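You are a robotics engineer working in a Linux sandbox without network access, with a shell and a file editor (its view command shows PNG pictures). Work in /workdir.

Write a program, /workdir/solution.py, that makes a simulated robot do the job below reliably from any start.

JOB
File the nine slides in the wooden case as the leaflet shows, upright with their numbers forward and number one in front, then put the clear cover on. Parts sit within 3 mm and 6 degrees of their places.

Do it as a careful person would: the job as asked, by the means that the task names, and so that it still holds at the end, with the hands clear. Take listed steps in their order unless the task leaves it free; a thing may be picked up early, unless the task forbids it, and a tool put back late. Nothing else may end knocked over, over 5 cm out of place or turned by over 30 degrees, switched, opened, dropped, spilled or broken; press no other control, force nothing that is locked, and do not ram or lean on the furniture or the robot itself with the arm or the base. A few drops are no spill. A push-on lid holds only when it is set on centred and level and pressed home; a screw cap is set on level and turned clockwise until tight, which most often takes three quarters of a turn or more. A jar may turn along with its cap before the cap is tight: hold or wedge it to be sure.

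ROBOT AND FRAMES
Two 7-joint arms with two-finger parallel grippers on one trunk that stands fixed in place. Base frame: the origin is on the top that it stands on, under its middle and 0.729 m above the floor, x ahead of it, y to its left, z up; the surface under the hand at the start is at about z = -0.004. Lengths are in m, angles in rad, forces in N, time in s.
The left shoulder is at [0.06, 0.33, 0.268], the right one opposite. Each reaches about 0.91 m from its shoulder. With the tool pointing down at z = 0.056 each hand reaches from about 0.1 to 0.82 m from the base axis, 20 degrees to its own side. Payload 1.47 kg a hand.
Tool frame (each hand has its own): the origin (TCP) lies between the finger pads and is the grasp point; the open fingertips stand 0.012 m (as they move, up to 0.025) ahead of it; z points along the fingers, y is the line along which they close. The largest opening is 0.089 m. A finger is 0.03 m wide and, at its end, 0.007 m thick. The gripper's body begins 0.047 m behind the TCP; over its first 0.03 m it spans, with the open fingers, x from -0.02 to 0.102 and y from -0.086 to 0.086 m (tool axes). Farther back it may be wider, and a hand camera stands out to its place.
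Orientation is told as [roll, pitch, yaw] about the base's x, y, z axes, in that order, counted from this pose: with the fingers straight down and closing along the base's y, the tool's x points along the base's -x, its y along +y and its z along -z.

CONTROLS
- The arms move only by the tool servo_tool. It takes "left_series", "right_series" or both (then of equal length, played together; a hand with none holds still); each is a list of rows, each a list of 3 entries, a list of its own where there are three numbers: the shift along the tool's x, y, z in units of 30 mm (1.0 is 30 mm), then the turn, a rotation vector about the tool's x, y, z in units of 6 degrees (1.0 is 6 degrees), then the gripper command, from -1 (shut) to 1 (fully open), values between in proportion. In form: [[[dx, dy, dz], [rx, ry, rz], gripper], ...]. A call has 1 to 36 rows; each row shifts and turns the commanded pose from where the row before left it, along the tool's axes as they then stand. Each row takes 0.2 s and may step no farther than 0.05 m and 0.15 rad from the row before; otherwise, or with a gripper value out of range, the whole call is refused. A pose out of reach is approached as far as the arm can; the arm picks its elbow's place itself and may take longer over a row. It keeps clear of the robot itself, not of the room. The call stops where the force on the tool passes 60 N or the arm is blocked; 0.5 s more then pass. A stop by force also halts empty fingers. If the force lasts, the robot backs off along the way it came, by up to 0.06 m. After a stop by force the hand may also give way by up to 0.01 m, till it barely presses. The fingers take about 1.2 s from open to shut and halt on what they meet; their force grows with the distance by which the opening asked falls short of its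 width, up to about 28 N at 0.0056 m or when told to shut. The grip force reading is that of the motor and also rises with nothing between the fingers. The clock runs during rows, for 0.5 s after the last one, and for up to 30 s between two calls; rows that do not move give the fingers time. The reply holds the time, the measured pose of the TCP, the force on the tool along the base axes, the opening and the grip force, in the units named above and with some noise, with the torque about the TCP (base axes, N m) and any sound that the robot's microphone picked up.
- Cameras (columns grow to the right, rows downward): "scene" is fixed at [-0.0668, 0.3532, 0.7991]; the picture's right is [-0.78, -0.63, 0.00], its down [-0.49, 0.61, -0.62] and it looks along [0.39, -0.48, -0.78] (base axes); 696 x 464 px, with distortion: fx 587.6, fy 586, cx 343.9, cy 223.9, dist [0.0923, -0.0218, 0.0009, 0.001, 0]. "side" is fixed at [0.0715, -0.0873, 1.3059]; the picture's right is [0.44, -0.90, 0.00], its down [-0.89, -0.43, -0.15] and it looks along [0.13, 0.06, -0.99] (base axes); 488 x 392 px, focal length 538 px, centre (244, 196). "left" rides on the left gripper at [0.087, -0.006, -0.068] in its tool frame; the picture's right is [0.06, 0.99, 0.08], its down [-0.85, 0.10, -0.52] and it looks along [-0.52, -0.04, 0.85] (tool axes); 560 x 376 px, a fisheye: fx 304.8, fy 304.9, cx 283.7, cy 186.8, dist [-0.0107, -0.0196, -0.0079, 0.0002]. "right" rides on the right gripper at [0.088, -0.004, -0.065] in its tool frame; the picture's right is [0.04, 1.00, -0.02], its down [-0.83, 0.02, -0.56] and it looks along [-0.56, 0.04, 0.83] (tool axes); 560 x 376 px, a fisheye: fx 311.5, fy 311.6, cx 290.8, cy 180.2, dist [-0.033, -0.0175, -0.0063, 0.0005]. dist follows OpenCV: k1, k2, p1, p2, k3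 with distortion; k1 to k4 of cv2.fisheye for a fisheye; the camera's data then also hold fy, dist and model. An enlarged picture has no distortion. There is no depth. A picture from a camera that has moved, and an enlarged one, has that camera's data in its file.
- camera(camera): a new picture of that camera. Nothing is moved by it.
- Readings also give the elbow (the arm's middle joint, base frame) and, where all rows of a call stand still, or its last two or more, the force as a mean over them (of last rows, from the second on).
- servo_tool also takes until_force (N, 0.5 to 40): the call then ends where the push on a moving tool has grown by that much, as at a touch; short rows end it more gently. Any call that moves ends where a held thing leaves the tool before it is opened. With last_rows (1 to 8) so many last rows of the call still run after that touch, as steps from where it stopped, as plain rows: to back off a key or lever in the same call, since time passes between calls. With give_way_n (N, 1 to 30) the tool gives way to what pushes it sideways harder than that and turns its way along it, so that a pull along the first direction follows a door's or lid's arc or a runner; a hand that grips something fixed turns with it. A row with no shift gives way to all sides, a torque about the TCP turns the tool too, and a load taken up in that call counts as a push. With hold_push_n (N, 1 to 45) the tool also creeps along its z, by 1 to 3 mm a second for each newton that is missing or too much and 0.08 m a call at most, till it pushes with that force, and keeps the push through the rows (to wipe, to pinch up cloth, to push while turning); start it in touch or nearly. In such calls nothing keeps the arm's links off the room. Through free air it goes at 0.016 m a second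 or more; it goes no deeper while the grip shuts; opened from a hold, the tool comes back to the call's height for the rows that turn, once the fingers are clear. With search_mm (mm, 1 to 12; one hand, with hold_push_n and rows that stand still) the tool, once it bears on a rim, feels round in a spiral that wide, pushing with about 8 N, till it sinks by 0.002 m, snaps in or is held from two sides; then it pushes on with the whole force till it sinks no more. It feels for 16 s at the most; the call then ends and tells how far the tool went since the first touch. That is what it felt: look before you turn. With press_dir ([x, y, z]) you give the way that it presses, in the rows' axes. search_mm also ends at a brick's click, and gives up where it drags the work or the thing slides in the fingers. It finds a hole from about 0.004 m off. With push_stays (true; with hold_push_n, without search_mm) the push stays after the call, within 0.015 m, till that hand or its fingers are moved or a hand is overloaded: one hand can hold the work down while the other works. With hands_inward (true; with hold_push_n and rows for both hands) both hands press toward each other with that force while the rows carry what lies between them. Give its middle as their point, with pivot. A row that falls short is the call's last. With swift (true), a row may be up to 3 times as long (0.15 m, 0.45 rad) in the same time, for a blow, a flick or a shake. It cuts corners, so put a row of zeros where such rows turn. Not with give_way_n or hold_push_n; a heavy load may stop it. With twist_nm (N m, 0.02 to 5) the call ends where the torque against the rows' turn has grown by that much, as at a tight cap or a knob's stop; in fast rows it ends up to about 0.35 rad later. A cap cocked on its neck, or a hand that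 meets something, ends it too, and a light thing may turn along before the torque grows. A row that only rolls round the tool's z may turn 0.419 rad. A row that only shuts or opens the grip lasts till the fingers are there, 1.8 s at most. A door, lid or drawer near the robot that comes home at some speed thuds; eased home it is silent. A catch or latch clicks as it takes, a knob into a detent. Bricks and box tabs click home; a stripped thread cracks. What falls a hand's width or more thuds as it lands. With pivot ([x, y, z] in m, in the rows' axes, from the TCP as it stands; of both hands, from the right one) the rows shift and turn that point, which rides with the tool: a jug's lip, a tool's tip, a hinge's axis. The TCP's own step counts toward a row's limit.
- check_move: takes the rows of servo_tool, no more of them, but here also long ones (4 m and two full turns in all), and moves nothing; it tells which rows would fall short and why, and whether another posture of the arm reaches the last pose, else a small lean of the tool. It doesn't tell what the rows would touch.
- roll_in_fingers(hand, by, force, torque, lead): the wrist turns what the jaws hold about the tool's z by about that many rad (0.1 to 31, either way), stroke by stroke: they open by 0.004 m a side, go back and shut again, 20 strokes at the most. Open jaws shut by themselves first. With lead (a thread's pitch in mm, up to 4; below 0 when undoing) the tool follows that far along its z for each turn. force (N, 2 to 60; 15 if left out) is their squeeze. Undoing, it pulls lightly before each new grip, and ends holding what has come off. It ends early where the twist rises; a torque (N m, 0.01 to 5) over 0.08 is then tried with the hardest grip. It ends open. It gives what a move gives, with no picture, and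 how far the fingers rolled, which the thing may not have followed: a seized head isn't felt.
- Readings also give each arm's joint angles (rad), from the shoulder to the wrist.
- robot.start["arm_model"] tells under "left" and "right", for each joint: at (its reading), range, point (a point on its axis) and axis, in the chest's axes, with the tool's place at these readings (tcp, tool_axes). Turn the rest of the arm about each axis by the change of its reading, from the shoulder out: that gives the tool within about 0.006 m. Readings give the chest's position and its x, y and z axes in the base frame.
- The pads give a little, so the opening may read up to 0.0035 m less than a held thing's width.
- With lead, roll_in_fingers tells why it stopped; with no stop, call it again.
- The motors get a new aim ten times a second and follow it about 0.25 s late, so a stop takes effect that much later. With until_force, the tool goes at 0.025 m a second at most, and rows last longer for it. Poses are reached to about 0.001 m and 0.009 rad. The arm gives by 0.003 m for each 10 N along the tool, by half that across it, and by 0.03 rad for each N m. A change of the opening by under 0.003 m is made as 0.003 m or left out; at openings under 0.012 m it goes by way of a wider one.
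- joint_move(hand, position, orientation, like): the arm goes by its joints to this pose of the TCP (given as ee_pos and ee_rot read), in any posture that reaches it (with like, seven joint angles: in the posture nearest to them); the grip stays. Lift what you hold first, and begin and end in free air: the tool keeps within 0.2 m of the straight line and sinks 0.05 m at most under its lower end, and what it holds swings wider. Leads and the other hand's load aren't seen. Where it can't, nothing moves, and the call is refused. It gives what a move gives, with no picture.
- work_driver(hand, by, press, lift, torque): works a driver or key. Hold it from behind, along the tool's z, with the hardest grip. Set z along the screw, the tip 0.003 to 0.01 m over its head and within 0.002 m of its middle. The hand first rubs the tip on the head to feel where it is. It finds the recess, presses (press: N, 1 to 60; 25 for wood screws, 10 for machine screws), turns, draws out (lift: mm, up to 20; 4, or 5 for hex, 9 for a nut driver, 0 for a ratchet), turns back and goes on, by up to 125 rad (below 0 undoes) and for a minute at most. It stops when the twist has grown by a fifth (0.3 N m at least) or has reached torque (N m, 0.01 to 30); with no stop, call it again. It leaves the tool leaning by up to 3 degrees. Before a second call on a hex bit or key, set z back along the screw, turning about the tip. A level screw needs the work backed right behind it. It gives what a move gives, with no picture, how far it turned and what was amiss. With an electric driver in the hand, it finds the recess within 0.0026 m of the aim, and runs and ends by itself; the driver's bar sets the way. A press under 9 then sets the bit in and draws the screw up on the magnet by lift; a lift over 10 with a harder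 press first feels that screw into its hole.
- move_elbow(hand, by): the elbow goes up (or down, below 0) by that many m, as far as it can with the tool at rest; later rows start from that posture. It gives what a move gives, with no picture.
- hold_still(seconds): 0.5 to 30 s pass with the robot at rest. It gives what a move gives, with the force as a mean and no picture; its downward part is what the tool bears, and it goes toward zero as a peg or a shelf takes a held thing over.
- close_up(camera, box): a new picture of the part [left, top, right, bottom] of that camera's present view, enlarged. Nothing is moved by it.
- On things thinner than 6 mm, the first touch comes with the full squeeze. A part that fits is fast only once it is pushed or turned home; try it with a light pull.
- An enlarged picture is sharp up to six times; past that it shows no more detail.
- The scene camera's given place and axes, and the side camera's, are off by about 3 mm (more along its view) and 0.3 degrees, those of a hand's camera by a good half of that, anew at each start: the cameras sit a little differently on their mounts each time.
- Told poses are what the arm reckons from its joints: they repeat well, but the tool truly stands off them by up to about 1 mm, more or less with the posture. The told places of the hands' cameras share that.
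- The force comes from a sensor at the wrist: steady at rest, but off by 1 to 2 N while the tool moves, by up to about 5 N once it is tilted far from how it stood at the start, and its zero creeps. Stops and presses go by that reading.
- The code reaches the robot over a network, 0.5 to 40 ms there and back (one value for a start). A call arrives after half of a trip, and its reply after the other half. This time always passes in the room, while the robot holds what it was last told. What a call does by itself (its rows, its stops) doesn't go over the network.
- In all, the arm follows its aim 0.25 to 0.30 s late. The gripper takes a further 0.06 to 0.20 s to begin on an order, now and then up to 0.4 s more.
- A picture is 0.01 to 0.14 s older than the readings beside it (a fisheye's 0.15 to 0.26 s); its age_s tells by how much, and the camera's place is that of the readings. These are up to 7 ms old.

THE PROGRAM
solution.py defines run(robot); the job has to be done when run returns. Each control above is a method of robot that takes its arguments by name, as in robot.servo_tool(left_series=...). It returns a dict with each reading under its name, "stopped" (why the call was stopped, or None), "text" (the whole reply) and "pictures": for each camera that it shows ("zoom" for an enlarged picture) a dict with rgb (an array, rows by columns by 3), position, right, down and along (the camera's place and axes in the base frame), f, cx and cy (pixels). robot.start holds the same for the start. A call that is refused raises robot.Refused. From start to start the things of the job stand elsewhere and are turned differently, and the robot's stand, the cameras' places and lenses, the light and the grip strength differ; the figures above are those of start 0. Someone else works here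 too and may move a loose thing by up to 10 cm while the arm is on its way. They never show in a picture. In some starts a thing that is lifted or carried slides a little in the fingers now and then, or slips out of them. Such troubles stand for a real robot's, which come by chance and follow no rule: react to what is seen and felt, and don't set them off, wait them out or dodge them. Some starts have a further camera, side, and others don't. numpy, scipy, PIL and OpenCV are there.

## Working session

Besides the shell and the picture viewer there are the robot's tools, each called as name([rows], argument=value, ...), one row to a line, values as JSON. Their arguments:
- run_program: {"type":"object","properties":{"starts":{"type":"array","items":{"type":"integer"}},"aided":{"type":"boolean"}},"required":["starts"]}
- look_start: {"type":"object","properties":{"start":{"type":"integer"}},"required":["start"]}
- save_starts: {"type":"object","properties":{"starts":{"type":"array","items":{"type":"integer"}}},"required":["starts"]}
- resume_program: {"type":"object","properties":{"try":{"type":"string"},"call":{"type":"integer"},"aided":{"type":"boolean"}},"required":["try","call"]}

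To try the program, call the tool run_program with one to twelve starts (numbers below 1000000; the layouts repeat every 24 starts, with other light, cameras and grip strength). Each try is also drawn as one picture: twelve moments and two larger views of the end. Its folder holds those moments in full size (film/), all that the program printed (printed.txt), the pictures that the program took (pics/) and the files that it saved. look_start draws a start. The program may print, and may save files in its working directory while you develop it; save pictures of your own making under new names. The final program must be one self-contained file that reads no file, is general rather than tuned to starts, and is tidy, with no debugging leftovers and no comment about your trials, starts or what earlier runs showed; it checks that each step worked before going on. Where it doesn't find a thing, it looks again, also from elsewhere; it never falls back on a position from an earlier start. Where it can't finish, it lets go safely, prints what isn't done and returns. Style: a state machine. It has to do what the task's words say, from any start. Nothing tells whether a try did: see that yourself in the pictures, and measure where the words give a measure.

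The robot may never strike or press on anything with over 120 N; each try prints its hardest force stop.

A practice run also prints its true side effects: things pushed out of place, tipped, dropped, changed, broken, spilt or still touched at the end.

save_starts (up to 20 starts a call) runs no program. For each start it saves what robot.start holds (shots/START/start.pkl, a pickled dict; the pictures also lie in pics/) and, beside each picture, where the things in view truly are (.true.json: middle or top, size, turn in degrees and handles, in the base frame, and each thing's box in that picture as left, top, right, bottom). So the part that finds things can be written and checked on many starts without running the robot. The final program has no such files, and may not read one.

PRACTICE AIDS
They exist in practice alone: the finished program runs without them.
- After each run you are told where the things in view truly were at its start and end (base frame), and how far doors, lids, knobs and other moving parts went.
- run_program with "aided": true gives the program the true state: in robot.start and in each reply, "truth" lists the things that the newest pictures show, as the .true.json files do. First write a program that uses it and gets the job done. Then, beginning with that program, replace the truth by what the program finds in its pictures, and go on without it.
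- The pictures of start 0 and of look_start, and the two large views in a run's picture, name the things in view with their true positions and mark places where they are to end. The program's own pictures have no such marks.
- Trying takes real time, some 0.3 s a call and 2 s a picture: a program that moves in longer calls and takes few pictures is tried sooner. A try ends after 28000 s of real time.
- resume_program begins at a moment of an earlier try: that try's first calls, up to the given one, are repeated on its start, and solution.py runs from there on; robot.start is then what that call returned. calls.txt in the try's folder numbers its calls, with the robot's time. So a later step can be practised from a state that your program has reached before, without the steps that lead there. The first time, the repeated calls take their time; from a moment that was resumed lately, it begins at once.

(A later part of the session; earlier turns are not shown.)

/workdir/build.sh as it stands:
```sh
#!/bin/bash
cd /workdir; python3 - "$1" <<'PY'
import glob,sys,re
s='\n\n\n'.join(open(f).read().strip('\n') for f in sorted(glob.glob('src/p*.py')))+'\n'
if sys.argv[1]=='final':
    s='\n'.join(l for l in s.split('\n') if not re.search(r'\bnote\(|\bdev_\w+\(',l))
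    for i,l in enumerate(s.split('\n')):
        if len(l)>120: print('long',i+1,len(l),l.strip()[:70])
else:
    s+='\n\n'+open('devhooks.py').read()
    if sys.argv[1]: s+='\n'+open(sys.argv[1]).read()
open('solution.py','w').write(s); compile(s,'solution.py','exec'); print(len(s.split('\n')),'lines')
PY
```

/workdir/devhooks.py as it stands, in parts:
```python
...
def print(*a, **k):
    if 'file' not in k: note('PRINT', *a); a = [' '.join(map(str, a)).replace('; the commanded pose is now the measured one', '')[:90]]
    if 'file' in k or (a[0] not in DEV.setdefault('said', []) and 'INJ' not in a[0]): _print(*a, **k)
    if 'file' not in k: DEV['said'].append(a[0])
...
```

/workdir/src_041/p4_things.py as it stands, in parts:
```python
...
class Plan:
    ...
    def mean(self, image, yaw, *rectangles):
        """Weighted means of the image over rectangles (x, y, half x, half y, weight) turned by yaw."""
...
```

run_program(starts=[114,115,116,117,118,119,120,121,122,123,124,125])

```text
start 114: the program ran to its end; ended at 596 s after 428 calls; force stops 0; side effects: none; picture: runs/042_start114/film.png
truly, at the start (base frame, m): 
truly, at the end (base frame, m): wooden slide case middle [0.266, -0.074, 0.017], turned -88.0 degrees; red lecture slide middle [0.199, -0.076, 0.034], turned -88.0 degrees; yellow lecture slide middle [0.216, -0.076, 0.034], turned -88.0 degrees; blue lecture slide middle [0.233, -0.075, 0.034], turned -88.0 degrees; white lecture slide middle [0.249, -0.075, 0.034], turned -88.0 degrees; green lecture slide middle [0.266, -0.075, 0.034], turned -88.0 degrees; orange lecture slide middle [0.283, -0.073, 0.034], turned -89.0 degrees; black lecture slide middle [0.3, -0.074, 0.034], turned -88.0 degrees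; pink lecture slide middle [0.317, -0.073, 0.034], turned -88.0 degrees; teal lecture slide middle [0.333, -0.072, 0.034], turned -88.0 degrees; clear slide cover middle [0.266, -0.074, 0.05], turned 92.0 degrees; blue folder middle [0.579, -0.477, 0.253], turned -85.0 degrees; stack of papers middle [0.576, -0.474, 0.239], turned -86.0 degrees; black folder middle [0.581, -0.472, 0.226], turned -86.0 degrees; stack of papers middle [0.581, -0.473, 0.213], turned -87.0 degrees; black folder middle [0.58, -0.472, 0.199], turned -86.0 degrees
truly, parts that move: radio aerial turns from 0 (shut) to 115 (open) degrees: -0 at the start, -0 to -0 on the way, -0 at the end; radio tuning dial turns from 0 (shut) to 280 (open) degrees: 35 at the start, 35 to 35 on the way, 35 at the end; radio volume dial turns from 0 (shut) to 240 (open) degrees: 0 at the start, 0 to 0 on the way, 0 at the end

start 115: the program ran to its end; ended at 912 s after 611 calls; force stops 0; side effects: none; picture: runs/042_start115/film.png
truly, at the start (base frame, m): wooden slide case middle [0.308, -0.014, 0.018], turned -88.0 degrees; red lecture slide middle [0.317, 0.077, 0.025], turned -86.0 degrees; yellow lecture slide middle [0.369, -0.218, 0.025], turned 88.0 degrees; blue lecture slide middle [0.249, 0.064, 0.025], turned 79.0 degrees; white lecture slide middle [0.329, -0.217, 0.025], turned -88.0 degrees; green lecture slide middle [0.245, 0.173, 0.025], turned 93.0 degrees; orange lecture slide middle [0.33, 0.158, 0.025], turned 109.0 degrees; black lecture slide middle [0.383, 0.093, 0.025], turned 100.0 degrees; pink lecture slide middle [0.248, -0.231, 0.025], turned 92.0 degrees; teal lecture slide middle [0.369, 0.168, 0.025], turned 92.0 degrees; clear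 slide cover middle [0.312, -0.131, 0.027], turned -75.0 degrees; lecture slide leaflet middle [0.537, -0.048, 0.128], turned -84.0 degrees; blue folder middle [0.622, -0.447, 0.252], turned -87.0 degrees; stack of papers middle [0.622, -0.444, 0.239], turned -87.0 degrees; black folder middle [0.624, -0.441, 0.227], turned -87.0 degrees; stack of papers middle [0.622, -0.443, 0.214], turned -89.0 degrees
truly, at the end (base frame, m): wooden slide case middle [0.308, -0.014, 0.018], turned -88.0 degrees; red lecture slide middle [0.24, -0.016, 0.035], turned -88.0 degrees; yellow lecture slide middle [0.256, -0.016, 0.035], turned -88.0 degrees; blue lecture slide middle [0.273, -0.016, 0.035], turned -88.0 degrees; white lecture slide middle [0.291, -0.014, 0.035], turned -88.0 degrees; green lecture slide middle [0.308, -0.014, 0.035], turned -88.0 degrees; orange lecture slide middle [0.326, -0.013, 0.035], turned -88.0 degrees; black lecture slide middle [0.343, -0.013, 0.035], turned -88.0 degrees; pink lecture slide middle [0.36, -0.012, 0.035], turned -88.0 degrees; teal lecture slide middle [0.377, -0.012, 0.035], turned -88.0 degrees; clear slide cover middle [0.308, -0.014, 0.052], turned -88.0 degrees; blue folder middle [0.622, -0.447, 0.252], turned -87.0 degrees; stack of papers middle [0.622, -0.444, 0.239], turned -87.0 degrees; black folder middle [0.624, -0.441, 0.227], turned -87.0 degrees; stack of papers middle [0.622, -0.443, 0.214], turned -89.0 degrees; black folder middle [0.622, -0.442, 0.201], turned -88.0 degrees
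truly, parts that move: radio aerial turns from 0 (shut) to 115 (open) degrees: -0 at the start, -0 to -0 on the way, -0 at the end; radio tuning dial turns from 0 (shut) to 280 (open) degrees: 35 at the start, 35 to 35 on the way, 35 at the end; disc player play key slides from 0 (shut) to 2 (open) mm: -0 at the start, -0 to -0 on the way, -0 at the end
take_slide: stopped in row 6 (right hand): the held thing left the tool; the commanded pose is now the measured one
hand_over: stopped (right hand): the held thing left the tool; the commanded pose is now the measured one
insert_slide: stopped in row 5 (left hand): the held thing left the tool; the commanded pose is now the measured one

start 116: the program ran to its end; ended at 573 s after 422 calls; force stops 0; side effects: none; picture: runs/042_start116/film.png
truly, at the start (base frame, m): wooden slide case middle [0.268, -0.117, 0.013], turned -88.0 degrees; red lecture slide middle [0.334, -0.325, 0.02], turned -99.0 degrees; yellow lecture slide middle [0.326, 0.005, 0.02], turned 93.0 degrees; blue lecture slide middle [0.238, -0.31, 0.02], turned 76.0 degrees; white lecture slide middle [0.317, 0.063, 0.02], turned 70.0 degrees; green lecture slide middle [0.258, -0.017, 0.02], turned 98.0 degrees; orange lecture slide middle [0.264, 0.064, 0.02], turned 86.0 degrees; black lecture slide middle [0.211, 0.072, 0.02], turned -93.0 degrees; pink lecture slide middle [0.207, -0.288, 0.02], turned 100.0 degrees; teal lecture slide middle [0.217, -0.017, 0.02], turned 88.0 degrees; clear slide cover middle [0.263, -0.222, 0.022], turned 81.0 degrees; blue folder middle [0.519, -0.571, 0.241], turned -94.0 degrees; stack of papers middle [0.52, -0.568, 0.228], turned -94.0 degrees; black folder middle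 [0.521, -0.566, 0.215], turned -94.0 degrees; stack of papers middle [0.52, -0.568, 0.203], turned -96.0 degrees; black folder middle [0.519, -0.566, 0.19], turned -95.0 degrees
truly, at the end (base frame, m): wooden slide case middle [0.268, -0.117, 0.013], turned -88.0 degrees; red lecture slide middle [0.2, -0.119, 0.03], turned -88.0 degrees; yellow lecture slide middle [0.218, -0.119, 0.03], turned -88.0 degrees; blue lecture slide middle [0.234, -0.118, 0.03], turned -87.0 degrees; white lecture slide middle [0.251, -0.117, 0.03], turned -88.0 degrees; green lecture slide middle [0.268, -0.117, 0.03], turned -88.0 degrees; orange lecture slide middle [0.284, -0.117, 0.03], turned -88.0 degrees; black lecture slide middle [0.301, -0.115, 0.03], turned -88.0 degrees; pink lecture slide middle [0.318, -0.115, 0.03], turned -88.0 degrees; teal lecture slide middle [0.335, -0.114, 0.03], turned -88.0 degrees; clear slide cover middle [0.268, -0.117, 0.046], turned 92.0 degrees; blue folder middle [0.519, -0.571, 0.241], turned -94.0 degrees; stack of papers middle [0.52, -0.568, 0.228], turned -94.0 degrees; black folder middle [0.521, -0.566, 0.215], turned -94.0 degrees; stack of papers middle [0.52, -0.568, 0.203], turned -96.0 degrees; black folder middle [0.519, -0.566, 0.19], turned -95.0 degrees
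truly, parts that move: disc player play key slides from 0 (shut) to 2 (open) mm: -0 at the start, -0 to -0 on the way, -0 at the end; radio aerial turns from 0 (shut) to 115 (open) degrees: -0 at the start, -0 to -0 on the way, -0 at the end; radio tuning dial turns from 0 (shut) to 280 (open) degrees: 35 at the start, 35 to 35 on the way, 35 at the end; radio volume dial turns from 0 (shut) to 240 (open) degrees: 0 at the start, 0 to 0 on the way, 0 at the end; radio power switch slides from 0 (shut) to 14 (open) mm: 0 at the start, 0 to 0 on the way, 0 at the end

start 117: the program ran to its end; ended at 652 s after 470 calls; force stops 0; side effects: none; picture: runs/042_start117/film.png
truly, at the start (base frame, m): wooden slide case middle [0.262, 0.107, 0.015], turned -83.0 degrees; red lecture slide middle [0.294, 0.281, 0.021], turned -71.0 degrees; yellow lecture slide middle [0.375, -0.092, 0.021], turned -65.0 degrees; blue lecture slide middle [0.187, 0.192, 0.021], turned -84.0 degrees; white lecture slide middle [0.303, 0.208, 0.021], turned -94.0 degrees; green lecture slide middle [0.259, 0.288, 0.021], turned -90.0 degrees; orange lecture slide middle [0.241, 0.205, 0.021], turned 97.0 degrees; black lecture slide middle [0.196, 0.27, 0.021], turned -88.0 degrees; pink lecture slide middle [0.277, -0.135, 0.021], turned 92.0 degrees; teal lecture slide middle [0.219, -0.126, 0.021], turned 96.0 degrees; clear slide cover middle [0.278, -0.012, 0.023], turned 84.0 degrees; blue folder middle [0.601, -0.283, 0.243], turned -83.0 degrees; stack of papers middle [0.6, -0.282, 0.229], turned -83.0 degrees; black folder middle [0.597, -0.28, 0.215], turned -83.0 degrees; stack of papers middle [0.6, -0.282, 0.202], turned -84.0 degrees;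 stack of papers middle [0.6, -0.283, 0.144], turned -84.0 degrees
truly, at the end (base frame, m): wooden slide case middle [0.262, 0.107, 0.015], turned -83.0 degrees; red lecture slide middle [0.193, 0.099, 0.032], turned -83.0 degrees; yellow lecture slide middle [0.209, 0.101, 0.032], turned -83.0 degrees; blue lecture slide middle [0.227, 0.103, 0.032], turned -83.0 degrees; white lecture slide middle [0.244, 0.105, 0.032], turned -83.0 degrees; green lecture slide middle [0.262, 0.107, 0.032], turned -83.0 degrees; orange lecture slide middle [0.279, 0.109, 0.032], turned -83.0 degrees; black lecture slide middle [0.297, 0.111, 0.032], turned -83.0 degrees; pink lecture slide middle [0.314, 0.114, 0.032], turned -83.0 degrees; teal lecture slide middle [0.331, 0.116, 0.032], turned -83.0 degrees; clear slide cover middle [0.261, 0.107, 0.049], turned 97.0 degrees; blue folder middle [0.601, -0.283, 0.243], turned -83.0 degrees; stack of papers middle [0.6, -0.282, 0.229], turned -83.0 degrees; black folder middle [0.597, -0.28, 0.215], turned -83.0 degrees; stack of papers middle [0.6, -0.282, 0.202], turned -84.0 degrees; stack of papers middle [0.6, -0.283, 0.144], turned -84.0 degrees
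truly, parts that move: disc player play key slides from 0 (shut) to 2 (open) mm: -0 at the start, -0 to -0 on the way, -0 at the end; radio aerial tip slides from 0 (shut) to 170 (open) mm: 0 at the start, 0 to 0 on the way, 0 at the end
take_cover: it is no longer where it was

start 118: the program ran to its end; ended at 649 s after 469 calls; force stops 0; side effects: none; picture: runs/042_start118/film.png
truly, at the start (base frame, m): wooden slide case middle [0.283, -0.052, 0.016], turned -89.0 degrees; red lecture slide middle [0.205, -0.297, 0.023], turned 96.0 degrees; yellow lecture slide middle [0.355, 0.045, 0.023], turned -89.0 degrees; blue lecture slide middle [0.285, 0.128, 0.023], turned -89.0 degrees; white lecture slide middle [0.354, 0.128, 0.023], turned 91.0 degrees; green lecture slide middle [0.275, -0.297, 0.023], turned -73.0 degrees; orange lecture slide middle [0.229, 0.032, 0.023], turned 88.0 degrees; black lecture slide middle [0.215, 0.127, 0.023], turned -89.0 degrees; pink lecture slide middle [0.37, -0.278, 0.023], turned -93.0 degrees; teal lecture slide middle [0.285, 0.044, 0.023], turned -89.0 degrees; clear slide cover middle [0.296, -0.176, 0.025], turned 105.0 degrees; stack of papers middle [0.571, -0.473, 0.231], turned -88.0 degrees; black folder middle [0.581, -0.47, 0.217], turned -89.0 degrees; blue folder middle [0.584, -0.478, 0.252], turned -90.0 degrees; stack of papers middle [0.572, -0.476, 0.205], turned -90.0 degrees; lecture slide leaflet middle [0.557, -0.086, 0.125], turned -89.0 degrees
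truly, at the end (base frame, m): wooden slide case middle [0.283, -0.052, 0.016], turned -89.0 degrees; red lecture slide middle [0.211, -0.052, 0.034], turned -89.0 degrees; yellow lecture slide middle [0.229, -0.052, 0.034], turned -89.0 degrees; blue lecture slide middle [0.247, -0.053, 0.034], turned -89.0 degrees; white lecture slide middle [0.265, -0.052, 0.034], turned -89.0 degrees; green lecture slide middle [0.283, -0.052, 0.034], turned -89.0 degrees; orange lecture slide middle [0.301, -0.051, 0.034], turned -89.0 degrees; black lecture slide middle [0.319, -0.052, 0.034], turned -89.0 degrees; pink lecture slide middle [0.337, -0.052, 0.034], turned -89.0 degrees; teal lecture slide middle [0.355, -0.051, 0.034], turned -89.0 degrees; clear slide cover middle [0.283, -0.052, 0.051], turned 90.0 degrees; blue folder middle [0.584, -0.478, 0.252], turned -90.0 degrees; stack of papers middle [0.571, -0.473, 0.231], turned -88.0 degrees; black folder middle [0.581, -0.47, 0.217], turned -89.0 degrees; stack of papers middle [0.572, -0.476, 0.205], turned -90.0 degrees; stack of papers middle [0.59, -0.473, 0.151], turned -93.0 degrees
truly, parts that move: radio aerial turns from 0 (shut) to 115 (open) degrees: -0 at the start, -0 to -0 on the way, -0 at the end; radio tuning dial turns from 0 (shut) to 280 (open) degrees: 35 at the start, 35 to 35 on the way, 35 at the end; disc player play key slides from 0 (shut) to 2 (open) mm: -0 at the start, -0 to -0 on the way, -0 at the end; radio volume dial turns from 0 (shut) to 240 (open) degrees: 0 at the start, 0 to 0 on the way, 0 at the end
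take_slide: stopped in row 6 (left hand): the held thing left the tool; the commanded pose is now the measured one

start 119: the program ran to its end; ended at 680 s after 495 calls; force stops 0; side effects: none; picture: runs/042_start119/film.png
truly, at the start (base frame, m): wooden slide case middle [0.295, 0.039, 0.021], turned -85.0 degrees; red lecture slide middle [0.21, 0.2, 0.027], turned -85.0 degrees; yellow lecture slide middle [0.313, -0.187, 0.027], turned -85.0 degrees; blue lecture slide middle [0.343, 0.213, 0.027], turned 95.0 degrees; white lecture slide middle [0.276, 0.206, 0.027], turned -85.0 degrees; green lecture slide middle [0.23, -0.203, 0.027], turned -85.0 degrees; orange lecture slide middle [0.364, 0.135, 0.027], turned -84.0 degrees; black lecture slide middle [0.392, -0.18, 0.027], turned 100.0 degrees; pink lecture slide middle [0.284, 0.126, 0.027], turned 95.0 degrees; teal lecture slide middle [0.217, 0.12, 0.027], turned -85.0 degrees; clear slide cover middle [0.296, -0.104, 0.029], turned 99.0 degrees; lecture slide leaflet middle [0.536, -0.021, 0.13], turned -86.0 degrees; stack of papers middle [0.609, -0.373, 0.242], turned -86.0 degrees; blue folder middle [0.612, -0.376, 0.255], turned -85.0 degrees; black folder middle [0.613, -0.372, 0.229], turned -85.0 degrees; stack of papers middle [0.609, -0.374, 0.216], turned -86.0 degrees
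truly, at the end (base frame, m): wooden slide case middle [0.295, 0.039, 0.021], turned -85.0 degrees; red lecture slide middle [0.227, 0.033, 0.038], turned -85.0 degrees; yellow lecture slide middle [0.244, 0.034, 0.038], turned -85.0 degrees; blue lecture slide middle [0.261, 0.035, 0.038], turned -85.0 degrees; white lecture slide middle [0.278, 0.038, 0.038], turned -85.0 degrees; green lecture slide middle [0.295, 0.039, 0.038], turned -84.0 degrees; orange lecture slide middle [0.312, 0.041, 0.038], turned -85.0 degrees; black lecture slide middle [0.33, 0.043, 0.038], turned -85.0 degrees; pink lecture slide middle [0.346, 0.044, 0.038], turned -84.0 degrees; teal lecture slide middle [0.364, 0.046, 0.038], turned -85.0 degrees; clear slide cover middle [0.295, 0.04, 0.054], turned 95.0 degrees; blue folder middle [0.612, -0.376, 0.255], turned -85.0 degrees; stack of papers middle [0.609, -0.373, 0.242], turned -86.0 degrees; black folder middle [0.613, -0.372, 0.229], turned -85.0 degrees; stack of papers middle [0.609, -0.374, 0.216], turned -86.0 degrees; black folder middle [0.613, -0.372, 0.203], turned -86.0 degrees
truly, parts that move: radio aerial turns from 0 (shut) to 115 (open) degrees: -0 at the start, -0 to -0 on the way, -0 at the end; disc player play key slides from 0 (shut) to 2 (open) mm: -0 at the start, -0 to -0 on the way, -0 at the end
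insert_slide: stopped in row 1 (left hand): the held thing left the tool; the commanded pose is now the measured one
take_slide: stopped in row 5 (right hand): the held thing left the tool; the commanded pose is now the measured one

start 120: the program ran to its end; ended at 785 s after 553 calls; force stops 0; side effects: none; picture: runs/042_start120/film.png
truly, at the start (base frame, m): wooden slide case middle [0.292, -0.016, 0.019], turned -96.0 degrees; red lecture slide middle [0.248, -0.227, 0.026], turned -76.0 degrees; yellow lecture slide middle [0.342, 0.174, 0.026], turned -82.0 degrees; blue lecture slide middle [0.301, 0.177, 0.026], turned 97.0 degrees; white lecture slide middle [0.219, 0.093, 0.026], turned -88.0 degrees; green lecture slide middle [0.309, -0.222, 0.026], turned 95.0 degrees; orange lecture slide middle [0.233, 0.158, 0.026], turned -77.0 degrees; black lecture slide middle [0.301, 0.09, 0.026], turned -102.0 degrees; pink lecture slide middle [0.346, -0.24, 0.026], turned -85.0 degrees; teal lecture slide middle [0.374, 0.088, 0.026], turned 99.0 degrees; clear slide cover middle [0.286, -0.139, 0.028], turned 90.0 degrees; lecture slide leaflet middle [0.526, -0.047, 0.128], turned -83.0 degrees; stack of papers middle [0.594, -0.407, 0.242], turned -87.0 degrees; black folder middle [0.595, -0.405, 0.229], turned -87.0 degrees; blue folder middle [0.593, -0.409, 0.255], turned -86.0 degrees; stack of papers middle [0.594, -0.406, 0.216], turned -88.0 degrees
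truly, at the end (base frame, m): wooden slide case middle [0.292, -0.016, 0.019], turned -96.0 degrees; red lecture slide middle [0.222, -0.009, 0.037], turned -95.0 degrees; yellow lecture slide middle [0.239, -0.01, 0.037], turned -96.0 degrees; blue lecture slide middle [0.257, -0.012, 0.037], turned -95.0 degrees; white lecture slide middle [0.274, -0.013, 0.037], turned -95.0 degrees; green lecture slide middle [0.292, -0.016, 0.037], turned -96.0 degrees; orange lecture slide middle [0.309, -0.018, 0.037], turned -95.0 degrees; black lecture slide middle [0.327, -0.019, 0.037], turned -95.0 degrees; pink lecture slide middle [0.345, -0.021, 0.037], turned -95.0 degrees; teal lecture slide middle [0.362, -0.023, 0.037], turned -96.0 degrees; clear slide cover middle [0.292, -0.015, 0.053], turned 85.0 degrees; blue folder middle [0.593, -0.409, 0.255], turned -86.0 degrees; stack of papers middle [0.594, -0.407, 0.242], turned -87.0 degrees; black folder middle [0.595, -0.405, 0.229], turned -87.0 degrees; stack of papers middle [0.594, -0.406, 0.216], turned -88.0 degrees; black folder middle [0.593, -0.405, 0.202], turned -88.0 degrees
truly, parts that move: radio aerial turns from 0 (shut) to 115 (open) degrees: -0 at the start, -0 to -0 on the way, -0 at the end; disc player play key slides from 0 (shut) to 2 (open) mm: -0 at the start, -0 to -0 on the way, -0 at the end
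take_slide: stopped in row 5 (left hand): the held thing left the tool; the commanded pose is now the measured one
insert_slide: stopped in row 1 (left hand): the held thing left the tool; the commanded pose is now the measured one
take_slide: stopped in row 5 (left hand): the held thing left the tool; the commanded pose is now the measured one

start 121: the program ran to its end; ended at 1162 s after 766 calls; force stops 0; side effects: none; picture: runs/042_start121/film.png
truly, at the start (base frame, m): wooden slide case middle [0.296, -0.029, 0.02], turned -88.0 degrees; red lecture slide middle [0.282, 0.057, 0.026], turned -86.0 degrees; yellow lecture slide middle [0.304, 0.149, 0.026], turned -100.0 degrees; blue lecture slide middle [0.315, -0.247, 0.026], turned 87.0 degrees; white lecture slide middle [0.338, 0.165, 0.026], turned 93.0 degrees; green lecture slide middle [0.373, 0.076, 0.026], turned 98.0 degrees; orange lecture slide middle [0.239, 0.13, 0.026], turned -80.0 degrees; black lecture slide middle [0.238, 0.068, 0.026], turned 91.0 degrees; pink lecture slide middle [0.261, -0.239, 0.026], turned -86.0 degrees; teal lecture slide middle [0.37, -0.244, 0.026], turned 92.0 degrees; clear slide cover middle [0.306, -0.137, 0.028], turned 89.0 degrees; lecture slide leaflet middle [0.533, -0.083, 0.129], turned -95.0 degrees; pocket diary middle [0.456, 0.29, 0.004], turned -162.0 degrees; disc player play key middle [0.601, 0.209, 0.037], slid to -0.0 (shut 0.0, open 0.002); black folder middle [0.573, -0.46, 0.22], turned -90.0 degrees; stack of papers middle [0.577, -0.463, 0.233], turned -90.0 degrees
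truly, at the end (base frame, m): wooden slide case middle [0.296, -0.03, 0.02], turned -88.0 degrees; red lecture slide middle [0.227, -0.032, 0.037], turned -88.0 degrees; yellow lecture slide middle [0.244, -0.031, 0.037], turned -88.0 degrees; blue lecture slide middle [0.261, -0.03, 0.037], turned -88.0 degrees; white lecture slide middle [0.279, -0.03, 0.037], turned -88.0 degrees; green lecture slide middle [0.296, -0.03, 0.037], turned -89.0 degrees; orange lecture slide middle [0.313, -0.028, 0.037], turned -88.0 degrees; black lecture slide middle [0.331, -0.028, 0.037], turned -88.0 degrees; pink lecture slide middle [0.348, -0.028, 0.037], turned -88.0 degrees; teal lecture slide middle [0.366, -0.028, 0.037], turned -88.0 degrees; clear slide cover middle [0.295, -0.03, 0.053], turned 92.0 degrees; blue folder middle [0.577, -0.465, 0.248], turned -89.0 degrees; stack of papers middle [0.577, -0.463, 0.233], turned -90.0 degrees; black folder middle [0.573, -0.46, 0.22], turned -90.0 degrees; stack of papers middle [0.571, -0.464, 0.206], turned -91.0 degrees; black folder middle [0.58, -0.462, 0.193], turned -90.0 degrees
truly, parts that move: disc player play key slides from 0 (shut) to 2 (open) mm: -0 at the start, -0 to -0 on the way, -0 at the end; radio aerial turns from 0 (shut) to 115 (open) degrees: -0 at the start, -0 to -0 on the way, -0 at the end; radio tuning dial turns from 0 (shut) to 280 (open) degrees: 35 at the start, 35 to 35 on the way, 35 at the end
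insert_slide: stopped in row 6 (right hand): the held thing left the tool; the commanded pose is now the measured one
hand_over: stopped in row 11 (right hand): the held thing left the tool; the commanded pose is now the measured one
check_slide: slide 3 does not stand in its slot
take_cover: stopped in row 5 (right hand): the held thing left the tool; the commanded pose is now the measured one

start 122: the program ran to its end; ended at 562 s after 415 calls; force stops 0; side effects: none; picture: runs/042_start122/film.png
truly, at the start (base frame, m): wooden slide case middle [0.283, -0.081, 0.019], turned -97.0 degrees; red lecture slide middle [0.235, 0.018, 0.026], turned -100.0 degrees; yellow lecture slide middle [0.289, 0.009, 0.026], turned 83.0 degrees; blue lecture slide middle [0.231, 0.099, 0.026], turned 83.0 degrees; white lecture slide middle [0.343, 0.003, 0.026], turned 90.0 degrees; green lecture slide middle [0.204, -0.308, 0.026], turned -90.0 degrees; orange lecture slide middle [0.352, 0.09, 0.026], turned 81.0 degrees; black lecture slide middle [0.252, -0.312, 0.026], turned 83.0 degrees; pink lecture slide middle [0.334, -0.319, 0.026], turned -85.0 degrees; teal lecture slide middle [0.315, 0.085, 0.026], turned -91.0 degrees; clear slide cover middle [0.264, -0.212, 0.028], turned -96.0 degrees; blue folder middle [0.517, -0.542, 0.247], turned -95.0 degrees; stack of papers middle [0.518, -0.539, 0.234], turned -96.0 degrees; black folder middle [0.519, -0.537, 0.22], turned -96.0 degrees; stack of papers middle [0.518, -0.539, 0.207], turned -98.0 degrees; black folder middle [0.517, -0.537, 0.194], turned -97.0 degrees
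truly, at the end (base frame, m): wooden slide case middle [0.283, -0.081, 0.019], turned -97.0 degrees; red lecture slide middle [0.213, -0.072, 0.036], turned -97.0 degrees; yellow lecture slide middle [0.231, -0.074, 0.036], turned -97.0 degrees; blue lecture slide middle [0.248, -0.076, 0.036], turned -97.0 degrees; white lecture slide middle [0.266, -0.079, 0.036], turned -97.0 degrees; green lecture slide middle [0.283, -0.082, 0.036], turned -97.0 degrees; orange lecture slide middle [0.301, -0.083, 0.036], turned -97.0 degrees; black lecture slide middle [0.318, -0.085, 0.036], turned -97.0 degrees; pink lecture slide middle [0.336, -0.088, 0.036], turned -97.0 degrees; teal lecture slide middle [0.353, -0.089, 0.036], turned -97.0 degrees; clear slide cover middle [0.283, -0.081, 0.053], turned -97.0 degrees; blue folder middle [0.517, -0.542, 0.247], turned -95.0 degrees; stack of papers middle [0.518, -0.539, 0.234], turned -96.0 degrees; black folder middle [0.519, -0.537, 0.22], turned -96.0 degrees; stack of papers middle [0.518, -0.539, 0.207], turned -98.0 degrees; black folder middle [0.517, -0.537, 0.194], turned -97.0 degrees
truly, parts that move: disc player play key slides from 0 (shut) to 2 (open) mm: -0 at the start, -0 to -0 on the way, -0 at the end; radio aerial tip slides from 0 (shut) to 170 (open) mm: 0 at the start, 0 to 0 on the way, 0 at the end; magnifier lamp head turns from -80 (shut) to 40 (open) degrees: 0 at the start, 0 to 0 on the way, 0 at the end; magnifier lamp lens cover turns from 0 (shut) to 110 (open) degrees: -0 at the start, -0 to -0 on the way, -0 at the end; radio aerial turns from 0 (shut) to 115 (open) degrees: -0 at the start, -0 to -0 on the way, -0 at the end

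start 123: the program ran to its end; ended at 929 s after 629 calls; force stops 0; side effects: none; picture: runs/042_start123/film.png
truly, at the start (base frame, m): wooden slide case middle [0.303, 0.049, 0.015], turned -88.0 degrees; red lecture slide middle [0.216, 0.212, 0.022], turned 96.0 degrees; yellow lecture slide middle [0.331, 0.223, 0.022], turned 81.0 degrees; blue lecture slide middle [0.385, -0.164, 0.022], turned -84.0 degrees; white lecture slide middle [0.331, -0.168, 0.022], turned 102.0 degrees; green lecture slide middle [0.337, 0.152, 0.022], turned 107.0 degrees; orange lecture slide middle [0.254, -0.177, 0.022], turned -84.0 degrees; black lecture slide middle [0.236, 0.141, 0.022], turned -71.0 degrees; pink lecture slide middle [0.289, 0.139, 0.022], turned 96.0 degrees; teal lecture slide middle [0.299, 0.205, 0.022], turned -80.0 degrees; clear slide cover middle [0.313, -0.099, 0.024], turned 93.0 degrees; stack of papers middle [0.629, -0.378, 0.238], turned -84.0 degrees; black folder middle [0.63, -0.376, 0.224], turned -85.0 degrees; blue folder middle [0.628, -0.38, 0.253], turned -84.0 degrees; stack of papers middle [0.628, -0.377, 0.211], turned -86.0 degrees; black folder middle [0.628, -0.376, 0.198], turned -85.0 degrees
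truly, at the end (base frame, m): wooden slide case middle [0.303, 0.049, 0.015], turned -89.0 degrees; red lecture slide middle [0.236, 0.048, 0.032], turned -89.0 degrees; yellow lecture slide middle [0.253, 0.048, 0.032], turned -89.0 degrees; blue lecture slide middle [0.269, 0.048, 0.032], turned -89.0 degrees; white lecture slide middle [0.286, 0.048, 0.032], turned -88.0 degrees; green lecture slide middle [0.303, 0.05, 0.032], turned -89.0 degrees; orange lecture slide middle [0.32, 0.05, 0.032], turned -89.0 degrees; black lecture slide middle [0.337, 0.05, 0.032], turned -89.0 degrees; pink lecture slide middle [0.354, 0.051, 0.032], turned -89.0 degrees; teal lecture slide middle [0.371, 0.051, 0.032], turned -89.0 degrees; clear slide cover middle [0.303, 0.049, 0.048], turned 91.0 degrees; blue folder middle [0.634, -0.381, 0.253], turned -84.0 degrees; stack of papers middle [0.634, -0.378, 0.238], turned -85.0 degrees; black folder middle [0.635, -0.376, 0.224], turned -85.0 degrees; stack of papers middle [0.634, -0.378, 0.211], turned -86.0 degrees; black folder middle [0.633, -0.377, 0.198], turned -86.0 degrees
truly, parts that move: radio aerial tip slides from 0 (shut) to 170 (open) mm: 0 at the start, 0 to 0 on the way, 0 at the end; radio aerial turns from 0 (shut) to 115 (open) degrees: -0 at the start, -0 to -0 on the way, -0 at the end; disc player play key slides from 0 (shut) to 2 (open) mm: -0 at the start, -0 to -0 on the way, -0 at the end
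take_slide: stopped in row 6 (right hand): the held thing left the tool; the commanded pose is now the measured one
take_slide: the fingers did not get hold of it
take_slide: it is no longer where it was
insert_slide: the slide did not go into its slot
take_slide: stopped in row 6 (left hand): the held thing left the tool; the commanded pose is now the measured one

start 124: the program ran to its end; ended at 674 s after 475 calls; force stops 0; side effects: none; picture: runs/042_start124/film.png
truly, at the start (base frame, m): wooden slide case middle [0.291, -0.085, 0.021], turned -101.0 degrees; red lecture slide middle [0.374, 0.116, 0.028], turned -94.0 degrees; yellow lecture slide middle [0.229, 0.043, 0.028], turned 86.0 degrees; blue lecture slide middle [0.251, 0.126, 0.028], turned 70.0 degrees; white lecture slide middle [0.367, 0.032, 0.028], turned 86.0 degrees; green lecture slide middle [0.298, 0.038, 0.028], turned -94.0 degrees; orange lecture slide middle [0.304, 0.121, 0.028], turned 86.0 degrees; black lecture slide middle [0.357, -0.293, 0.028], turned 92.0 degrees; pink lecture slide middle [0.254, -0.301, 0.028], turned 83.0 degrees; teal lecture slide middle [0.191, -0.303, 0.028], turned 94.0 degrees; clear slide cover middle [0.29, -0.2, 0.03], turned 92.0 degrees; blue folder middle [0.553, -0.508, 0.259], turned -93.0 degrees; stack of papers middle [0.554, -0.505, 0.245], turned -94.0 degrees; black folder middle [0.555, -0.503, 0.232], turned -94.0 degrees; lecture slide leaflet middle [0.564, -0.126, 0.13], turned -93.0 degrees; stack of papers middle [0.554, -0.505, 0.219], turned -95.0 degrees
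truly, at the end (base frame, m): wooden slide case middle [0.291, -0.085, 0.021], turned -101.0 degrees; red lecture slide middle [0.221, -0.071, 0.039], turned -101.0 degrees; yellow lecture slide middle [0.239, -0.074, 0.039], turned -101.0 degrees; blue lecture slide middle [0.257, -0.078, 0.039], turned -101.0 degrees; white lecture slide middle [0.274, -0.081, 0.039], turned -101.0 degrees; green lecture slide middle [0.291, -0.085, 0.039], turned -101.0 degrees; orange lecture slide middle [0.309, -0.089, 0.039], turned -101.0 degrees; black lecture slide middle [0.326, -0.091, 0.039], turned -101.0 degrees; pink lecture slide middle [0.344, -0.095, 0.039], turned -101.0 degrees; teal lecture slide middle [0.362, -0.099, 0.039], turned -101.0 degrees; clear slide cover middle [0.291, -0.085, 0.056], turned 79.0 degrees; blue folder middle [0.553, -0.508, 0.259], turned -93.0 degrees; stack of papers middle [0.554, -0.505, 0.245], turned -94.0 degrees; black folder middle [0.555, -0.503, 0.232], turned -94.0 degrees; stack of papers middle [0.554, -0.505, 0.219], turned -95.0 degrees; black folder middle [0.554, -0.504, 0.206], turned -94.0 degrees
truly, parts that move: radio aerial tip slides from 0 (shut) to 170 (open) mm: 0 at the start, 0 to 0 on the way, 0 at the end; radio aerial turns from 0 (shut) to 115 (open) degrees: -0 at the start, -0 to -0 on the way, -0 at the end; radio tuning dial turns from 0 (shut) to 280 (open) degrees: 35 at the start, 35 to 35 on the way, 35 at the end; radio volume dial turns from 0 (shut) to 240 (open) degrees: 0 at the start, 0 to 0 on the way, 0 at the end
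take_slide: stopped in row 6 (left hand): the held thing left the tool; the commanded pose is now the measured one

start 125: the program ran to its end; ended at 985 s after 651 calls; force stops 0; side effects: none; picture: runs/042_start125/film.png
truly, at the start (base frame, m): wooden slide case middle [0.3, 0.053, 0.02], turned -86.0 degrees; red lecture slide middle [0.237, 0.223, 0.027], turned 87.0 degrees; yellow lecture slide middle [0.3, -0.147, 0.027], turned 104.0 degrees; blue lecture slide middle [0.227, 0.146, 0.027], turned 95.0 degrees; white lecture slide middle [0.263, 0.232, 0.027], turned 114.0 degrees; green lecture slide middle [0.362, -0.173, 0.027], turned -101.0 degrees; orange lecture slide middle [0.251, -0.163, 0.027], turned 94.0 degrees; black lecture slide middle [0.347, 0.18, 0.027], turned 84.0 degrees; pink lecture slide middle [0.278, 0.173, 0.027], turned 85.0 degrees; teal lecture slide middle [0.369, 0.23, 0.027], turned 87.0 degrees; clear slide cover middle [0.315, -0.052, 0.029], turned 96.0 degrees; lecture slide leaflet middle [0.54, -0.007, 0.13], turned -89.0 degrees; slide sorting board middle [0.302, 0.03, 0.006], turned -86.0 degrees; blue folder middle [0.629, -0.362, 0.258], turned -84.0 degrees; stack of papers middle [0.629, -0.359, 0.245], turned -85.0 degrees; black folder middle [0.629, -0.356, 0.232], turned -86.0 degrees
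truly, at the end (base frame, m): wooden slide case middle [0.3, 0.053, 0.02], turned -86.0 degrees; red lecture slide middle [0.232, 0.049, 0.037], turned -86.0 degrees; yellow lecture slide middle [0.25, 0.05, 0.037], turned -86.0 degrees; blue lecture slide middle [0.266, 0.051, 0.037], turned -86.0 degrees; white lecture slide middle [0.284, 0.052, 0.037], turned -86.0 degrees; green lecture slide middle [0.301, 0.053, 0.037], turned -86.0 degrees; orange lecture slide middle [0.317, 0.054, 0.037], turned -86.0 degrees; black lecture slide middle [0.334, 0.056, 0.037], turned -86.0 degrees; pink lecture slide middle [0.351, 0.056, 0.037], turned -86.0 degrees; teal lecture slide middle [0.367, 0.059, 0.037], turned -86.0 degrees; clear slide cover middle [0.3, 0.054, 0.053], turned 94.0 degrees; blue folder middle [0.629, -0.362, 0.258], turned -84.0 degrees; stack of papers middle [0.629, -0.359, 0.245], turned -85.0 degrees; black folder middle [0.629, -0.356, 0.232], turned -86.0 degrees; stack of papers middle [0.629, -0.358, 0.218], turned -87.0 degrees; black folder middle [0.629, -0.357, 0.205], turned -86.0 degrees
truly, parts that move: disc player play key slides from 0 (shut) to 2 (open) mm: -0 at the start, -0 to -0 on the way, -0 at the end; radio aerial turns from 0 (shut) to 115 (open) degrees: -0 at the start, -0 to -0 on the way, -0 at the end
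take_slide: stopped in row 6 (left hand): the held thing left the tool; the commanded pose is now the measured one
hand_over: the fingers did not get hold of it
hand_over: the fingers did not get hold of it
```

View /workdir/runs/042_start123/film.png

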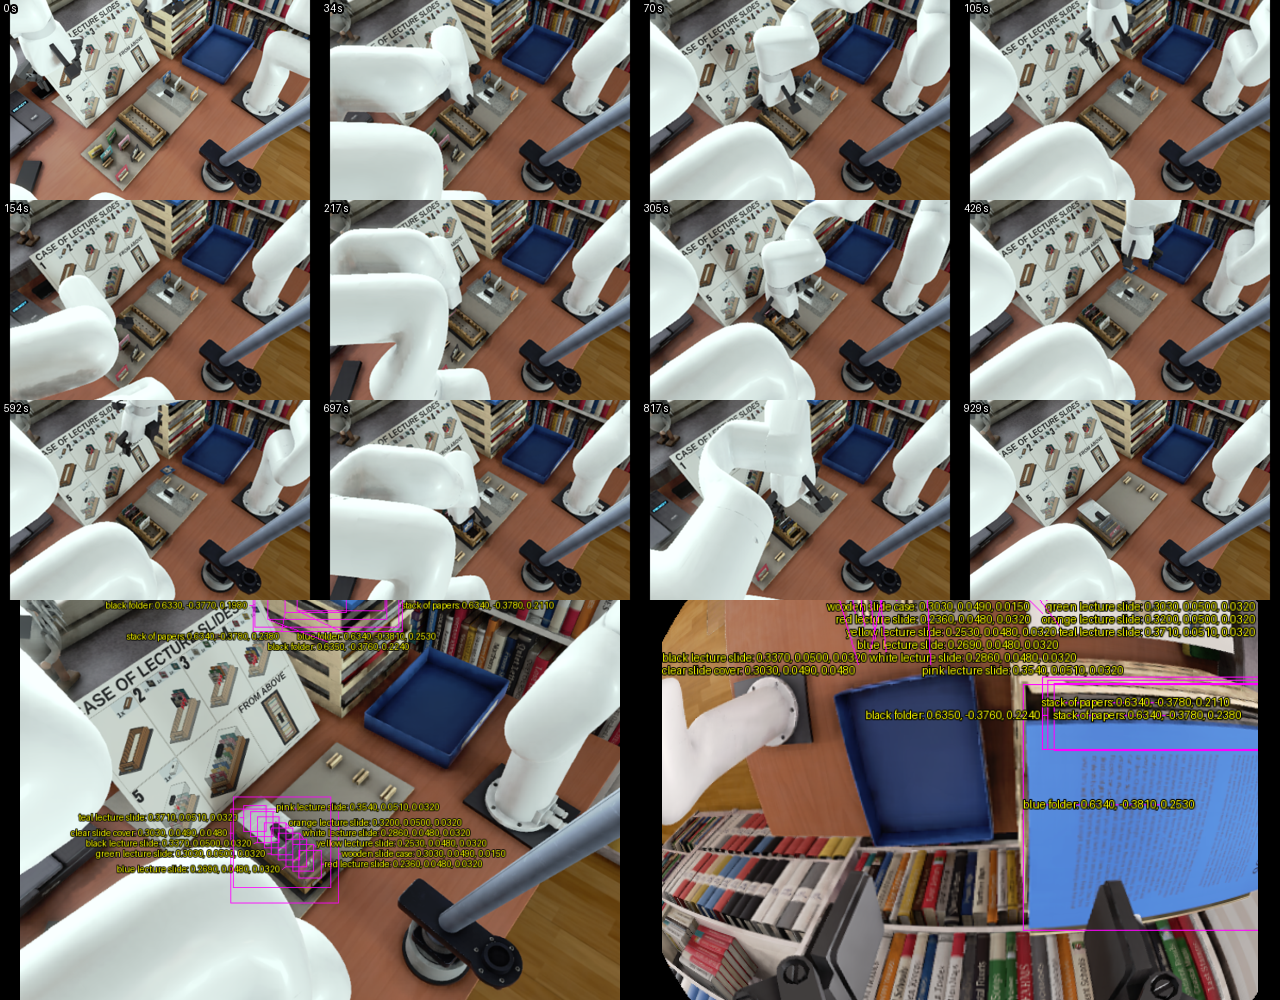

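```bash
cd /workdir && ls runs/042_start123 && head -c 900 runs/042_start123/calls.txt; echo; grep -n -i "left the tool\|block\|force stop\|thud" runs/042_start123/calls.txt | cut -c1-200 | head; cat pm.py
```

```text
calls.txt
film
film.png
pics
printed.txt
solution.py
1 0.1 s camera
2 0.1 s camera
3 1.1 s servo_tool
4 3.7 s joint_move
5 6.1 s servo_tool
6 7.1 s hold_still
7 7.1 s camera
8 9.1 s close_up
9 12.1 s servo_tool
10 13.2 s hold_still
11 13.2 s close_up
12 15.4 s servo_tool
13 16.4 s hold_still
14 16.4 s close_up
15 17.9 s servo_tool
16 23.4 s joint_move
17 24.6 s servo_tool
18 25.6 s hold_still
19 25.6 s close_up
20 29.0 s servo_tool
21 30.1 s hold_still
22 30.1 s close_up
23 31.5 s servo_tool
24 34.4 s joint_move
25 35.5 s servo_tool
26 36.6 s hold_still
27 36.6 s close_up
28 39.3 s servo_tool
29 40.3 s hold_still
30 40.3 s close_up
31 42.8 s servo_tool
32 45.4 s joint_move
33 47.6 s servo_tool
34 48.6 s hold_still
35 48.7 s close_up
36 50.1 s servo_tool
37 53.7 s joint_move
38 55.1 s servo_tool
39 56.1 s hold_still
40 56.1 s close_up
41 59.1 s servo_tool
42 61.0 s joint_move
43 64.4 s servo_tool
44 65.4 s hold_still
45 65.4 s close_up
46 6
import sys,cv2,numpy as np,glob
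run=sys.argv[2]; ims=[]
for n in sys.argv[3].split(','):
    f=glob.glob(f'{run}/pics/{int(n):03d}_*.png')[0]; i=cv2.imread(f)
    s=min(300/i.shape[0],400/i.shape[1]); i=cv2.resize(i,None,fx=s,fy=s,interpolation=cv2.INTER_AREA)
    i=np.pad(i,((0,300-i.shape[0]),(0,400-i.shape[1]),(0,0))); cv2.putText(i,n,(4,18),0,0.6,(0,255,255),2); ims.append(i)
while len(ims)%4: ims.append(ims[0]*0)
cv2.imwrite(sys.argv[1],np.vstack([np.hstack(ims[i:i+4]) for i in range(0,len(ims),4)]))
```

```bash
cd /workdir && ./build.sh && cat knock.py && python3 - <<'EOF'
import cv2,glob,numpy as np
fs=sorted(glob.glob('runs/042_start123/film/*')); print(len(fs))
a=None
for f in fs:
    i=cv2.imread(f,0)
    if i is None or i.shape!=(464,696): continue
    c=i[10:110,335:385].astype(np.float32)
    if a is None: a=c
    print(f.split('/')[-1],np.round(cv2.phaseCorrelate(a,c)[0],1),round(float(np.abs(a-c).mean())))
EOF
```

```text
1997 lines
import pickle,sys,glob,re,numpy as np
N='red yellow blue white green orange black pink teal'.split()
for run in sys.argv[1:]:
    L=pickle.load(open(run+'/log.pkl','rb')); last={}; out=[]
    done={}
    T=open(run+'/notes.txt').read().split('\n')
    for i,l in enumerate(T):
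        if '] check ' in l and '] label' in T[i+1]: done[int(T[i+1].split()[2])]=int(l[1:].split(']')[0])
    for l in L:
        for a,t in ((a,t) for a,t in l['truth'].items() if 'folder' not in a and 'papers' not in a):
            if 'tilt' in t and a in last and t['n']!=last[a]['n']:
                d=np.linalg.norm(np.subtract(t['centre'],last[a]['centre']))
                k=N.index(a.split()[0])+1 if a.endswith('lecture slide') else 0 if 'cover' in a else None
                own=k is not None and done.get(k+1,0)<t['n'] and last[a]['n']<=done.get(k,1e9)
                if (d>0.0025 or abs(t['tilt']-last[a]['tilt'])>6) and not own: out.append('%s %d-%d %.0fmm tilt %s>%s'%(a.replace(' lecture slide',''),last[a]['n'],t['n'],d*1e3,last[a]['tilt'],t['tilt']))
            last[a]=t
    print(run[5:],out)
12
```

run_program(starts=[123,125], aided=true)

```text
start 123: the program ran to its end; ended at 587 s after 430 calls; force stops 0; side effects: none; picture: runs/043_start123/film.png
truly, at the start (base frame, m): wooden slide case middle [0.303, 0.049, 0.015], turned -88.0 degrees; red lecture slide middle [0.216, 0.212, 0.022], turned 96.0 degrees; yellow lecture slide middle [0.331, 0.223, 0.022], turned 81.0 degrees; blue lecture slide middle [0.385, -0.164, 0.022], turned -84.0 degrees; white lecture slide middle [0.331, -0.168, 0.022], turned 102.0 degrees; green lecture slide middle [0.337, 0.152, 0.022], turned 107.0 degrees; orange lecture slide middle [0.254, -0.177, 0.022], turned -84.0 degrees; black lecture slide middle [0.236, 0.141, 0.022], turned -71.0 degrees; pink lecture slide middle [0.289, 0.139, 0.022], turned 96.0 degrees; teal lecture slide middle [0.299, 0.205, 0.022], turned -80.0 degrees; clear slide cover middle [0.313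, -0.099, 0.024], turned 93.0 degrees; stack of papers middle [0.629, -0.378, 0.238], turned -84.0 degrees; black folder middle [0.63, -0.376, 0.224], turned -85.0 degrees; blue folder middle [0.628, -0.38, 0.253], turned -84.0 degrees; stack of papers middle [0.628, -0.377, 0.211], turned -86.0 degrees; black folder middle [0.628, -0.376, 0.198], turned -85.0 degrees
truly, at the end (base frame, m): wooden slide case middle [0.303, 0.049, 0.015], turned -88.0 degrees; red lecture slide middle [0.235, 0.048, 0.032], turned -88.0 degrees; yellow lecture slide middle [0.252, 0.048, 0.032], turned -89.0 degrees; blue lecture slide middle [0.269, 0.049, 0.032], turned -88.0 degrees; white lecture slide middle [0.286, 0.049, 0.032], turned -88.0 degrees; green lecture slide middle [0.303, 0.049, 0.032], turned -89.0 degrees; orange lecture slide middle [0.32, 0.05, 0.032], turned -88.0 degrees; black lecture slide middle [0.337, 0.05, 0.032], turned -88.0 degrees; pink lecture slide middle [0.354, 0.05, 0.032], turned -88.0 degrees; teal lecture slide middle [0.371, 0.051, 0.032], turned -88.0 degrees; clear slide cover middle [0.303, 0.049, 0.048], turned 92.0 degrees; blue folder middle [0.628, -0.38, 0.253], turned -84.0 degrees; stack of papers middle [0.629, -0.378, 0.238], turned -84.0 degrees; black folder middle [0.63, -0.376, 0.224], turned -85.0 degrees; stack of papers middle [0.628, -0.377, 0.211], turned -86.0 degrees; black folder middle [0.628, -0.376, 0.198], turned -85.0 degrees
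truly, parts that move: radio aerial tip slides from 0 (shut) to 170 (open) mm: 0 at the start, 0 to 0 on the way, 0 at the end; radio aerial turns from 0 (shut) to 115 (open) degrees: -0 at the start, -0 to -0 on the way, -0 at the end; disc player play key slides from 0 (shut) to 2 (open) mm: -0 at the start, -0 to -0 on the way, -0 at the end
filed [9, 8, 7, 6, 5, 4, 3, 2, 1] covered True calls 430

start 125: the program ran to its end; ended at 864 s after 603 calls; force stops 0; side effects: none; picture: runs/043_start125/film.png
truly, at the start (base frame, m): wooden slide case middle [0.3, 0.053, 0.02], turned -86.0 degrees; red lecture slide middle [0.237, 0.223, 0.027], turned 87.0 degrees; yellow lecture slide middle [0.3, -0.147, 0.027], turned 104.0 degrees; blue lecture slide middle [0.227, 0.146, 0.027], turned 95.0 degrees; white lecture slide middle [0.263, 0.232, 0.027], turned 114.0 degrees; green lecture slide middle [0.362, -0.173, 0.027], turned -101.0 degrees; orange lecture slide middle [0.251, -0.163, 0.027], turned 94.0 degrees; black lecture slide middle [0.347, 0.18, 0.027], turned 84.0 degrees; pink lecture slide middle [0.278, 0.173, 0.027], turned 85.0 degrees; teal lecture slide middle [0.369, 0.23, 0.027], turned 87.0 degrees; clear slide cover middle [0.315, -0.052, 0.029], turned 96.0 degrees; lecture slide leaflet middle [0.54, -0.007, 0.13], turned -89.0 degrees; slide sorting board middle [0.302, 0.03, 0.006], turned -86.0 degrees; blue folder middle [0.629, -0.362, 0.258], turned -84.0 degrees; stack of papers middle [0.629, -0.359, 0.245], turned -85.0 degrees; black folder middle [0.629, -0.356, 0.232], turned -86.0 degrees
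truly, at the end (base frame, m): wooden slide case middle [0.3, 0.053, 0.02], turned -86.0 degrees; red lecture slide middle [0.233, 0.049, 0.037], turned -86.0 degrees; yellow lecture slide middle [0.25, 0.049, 0.037], turned -86.0 degrees; blue lecture slide middle [0.267, 0.051, 0.037], turned -86.0 degrees; white lecture slide middle [0.284, 0.052, 0.037], turned -86.0 degrees; green lecture slide middle [0.301, 0.053, 0.037], turned -86.0 degrees; orange lecture slide middle [0.317, 0.054, 0.037], turned -86.0 degrees; black lecture slide middle [0.334, 0.055, 0.037], turned -86.0 degrees; pink lecture slide middle [0.351, 0.056, 0.037], turned -86.0 degrees; teal lecture slide middle [0.367, 0.057, 0.037], turned -86.0 degrees; clear slide cover middle [0.301, 0.053, 0.053], turned 94.0 degrees; blue folder middle [0.629, -0.362, 0.258], turned -84.0 degrees; stack of papers middle [0.629, -0.359, 0.245], turned -85.0 degrees; black folder middle [0.629, -0.356, 0.232], turned -86.0 degrees; stack of papers middle [0.629, -0.358, 0.218], turned -87.0 degrees; black folder middle [0.629, -0.357, 0.205], turned -86.0 degrees
truly, parts that move: disc player play key slides from 0 (shut) to 2 (open) mm: -0 at the start, -0 to -0 on the way, -0 at the end; radio aerial turns from 0 (shut) to 115 (open) degrees: -0 at the start, -0 to -0 on the way, -0 at the end; radio aerial tip slides from 0 (shut) to 170 (open) mm: 0 at the start, 0 to 0 on the way, 0 at the end
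take_slide: stopped in row 5 (right hand): the held thing left the tool
take_slide: stopped in row 6 (left hand): the held thing left the tool
filed [9, 8, 7, 6, 5, 4, 3, 2, 1] covered True calls 603
```

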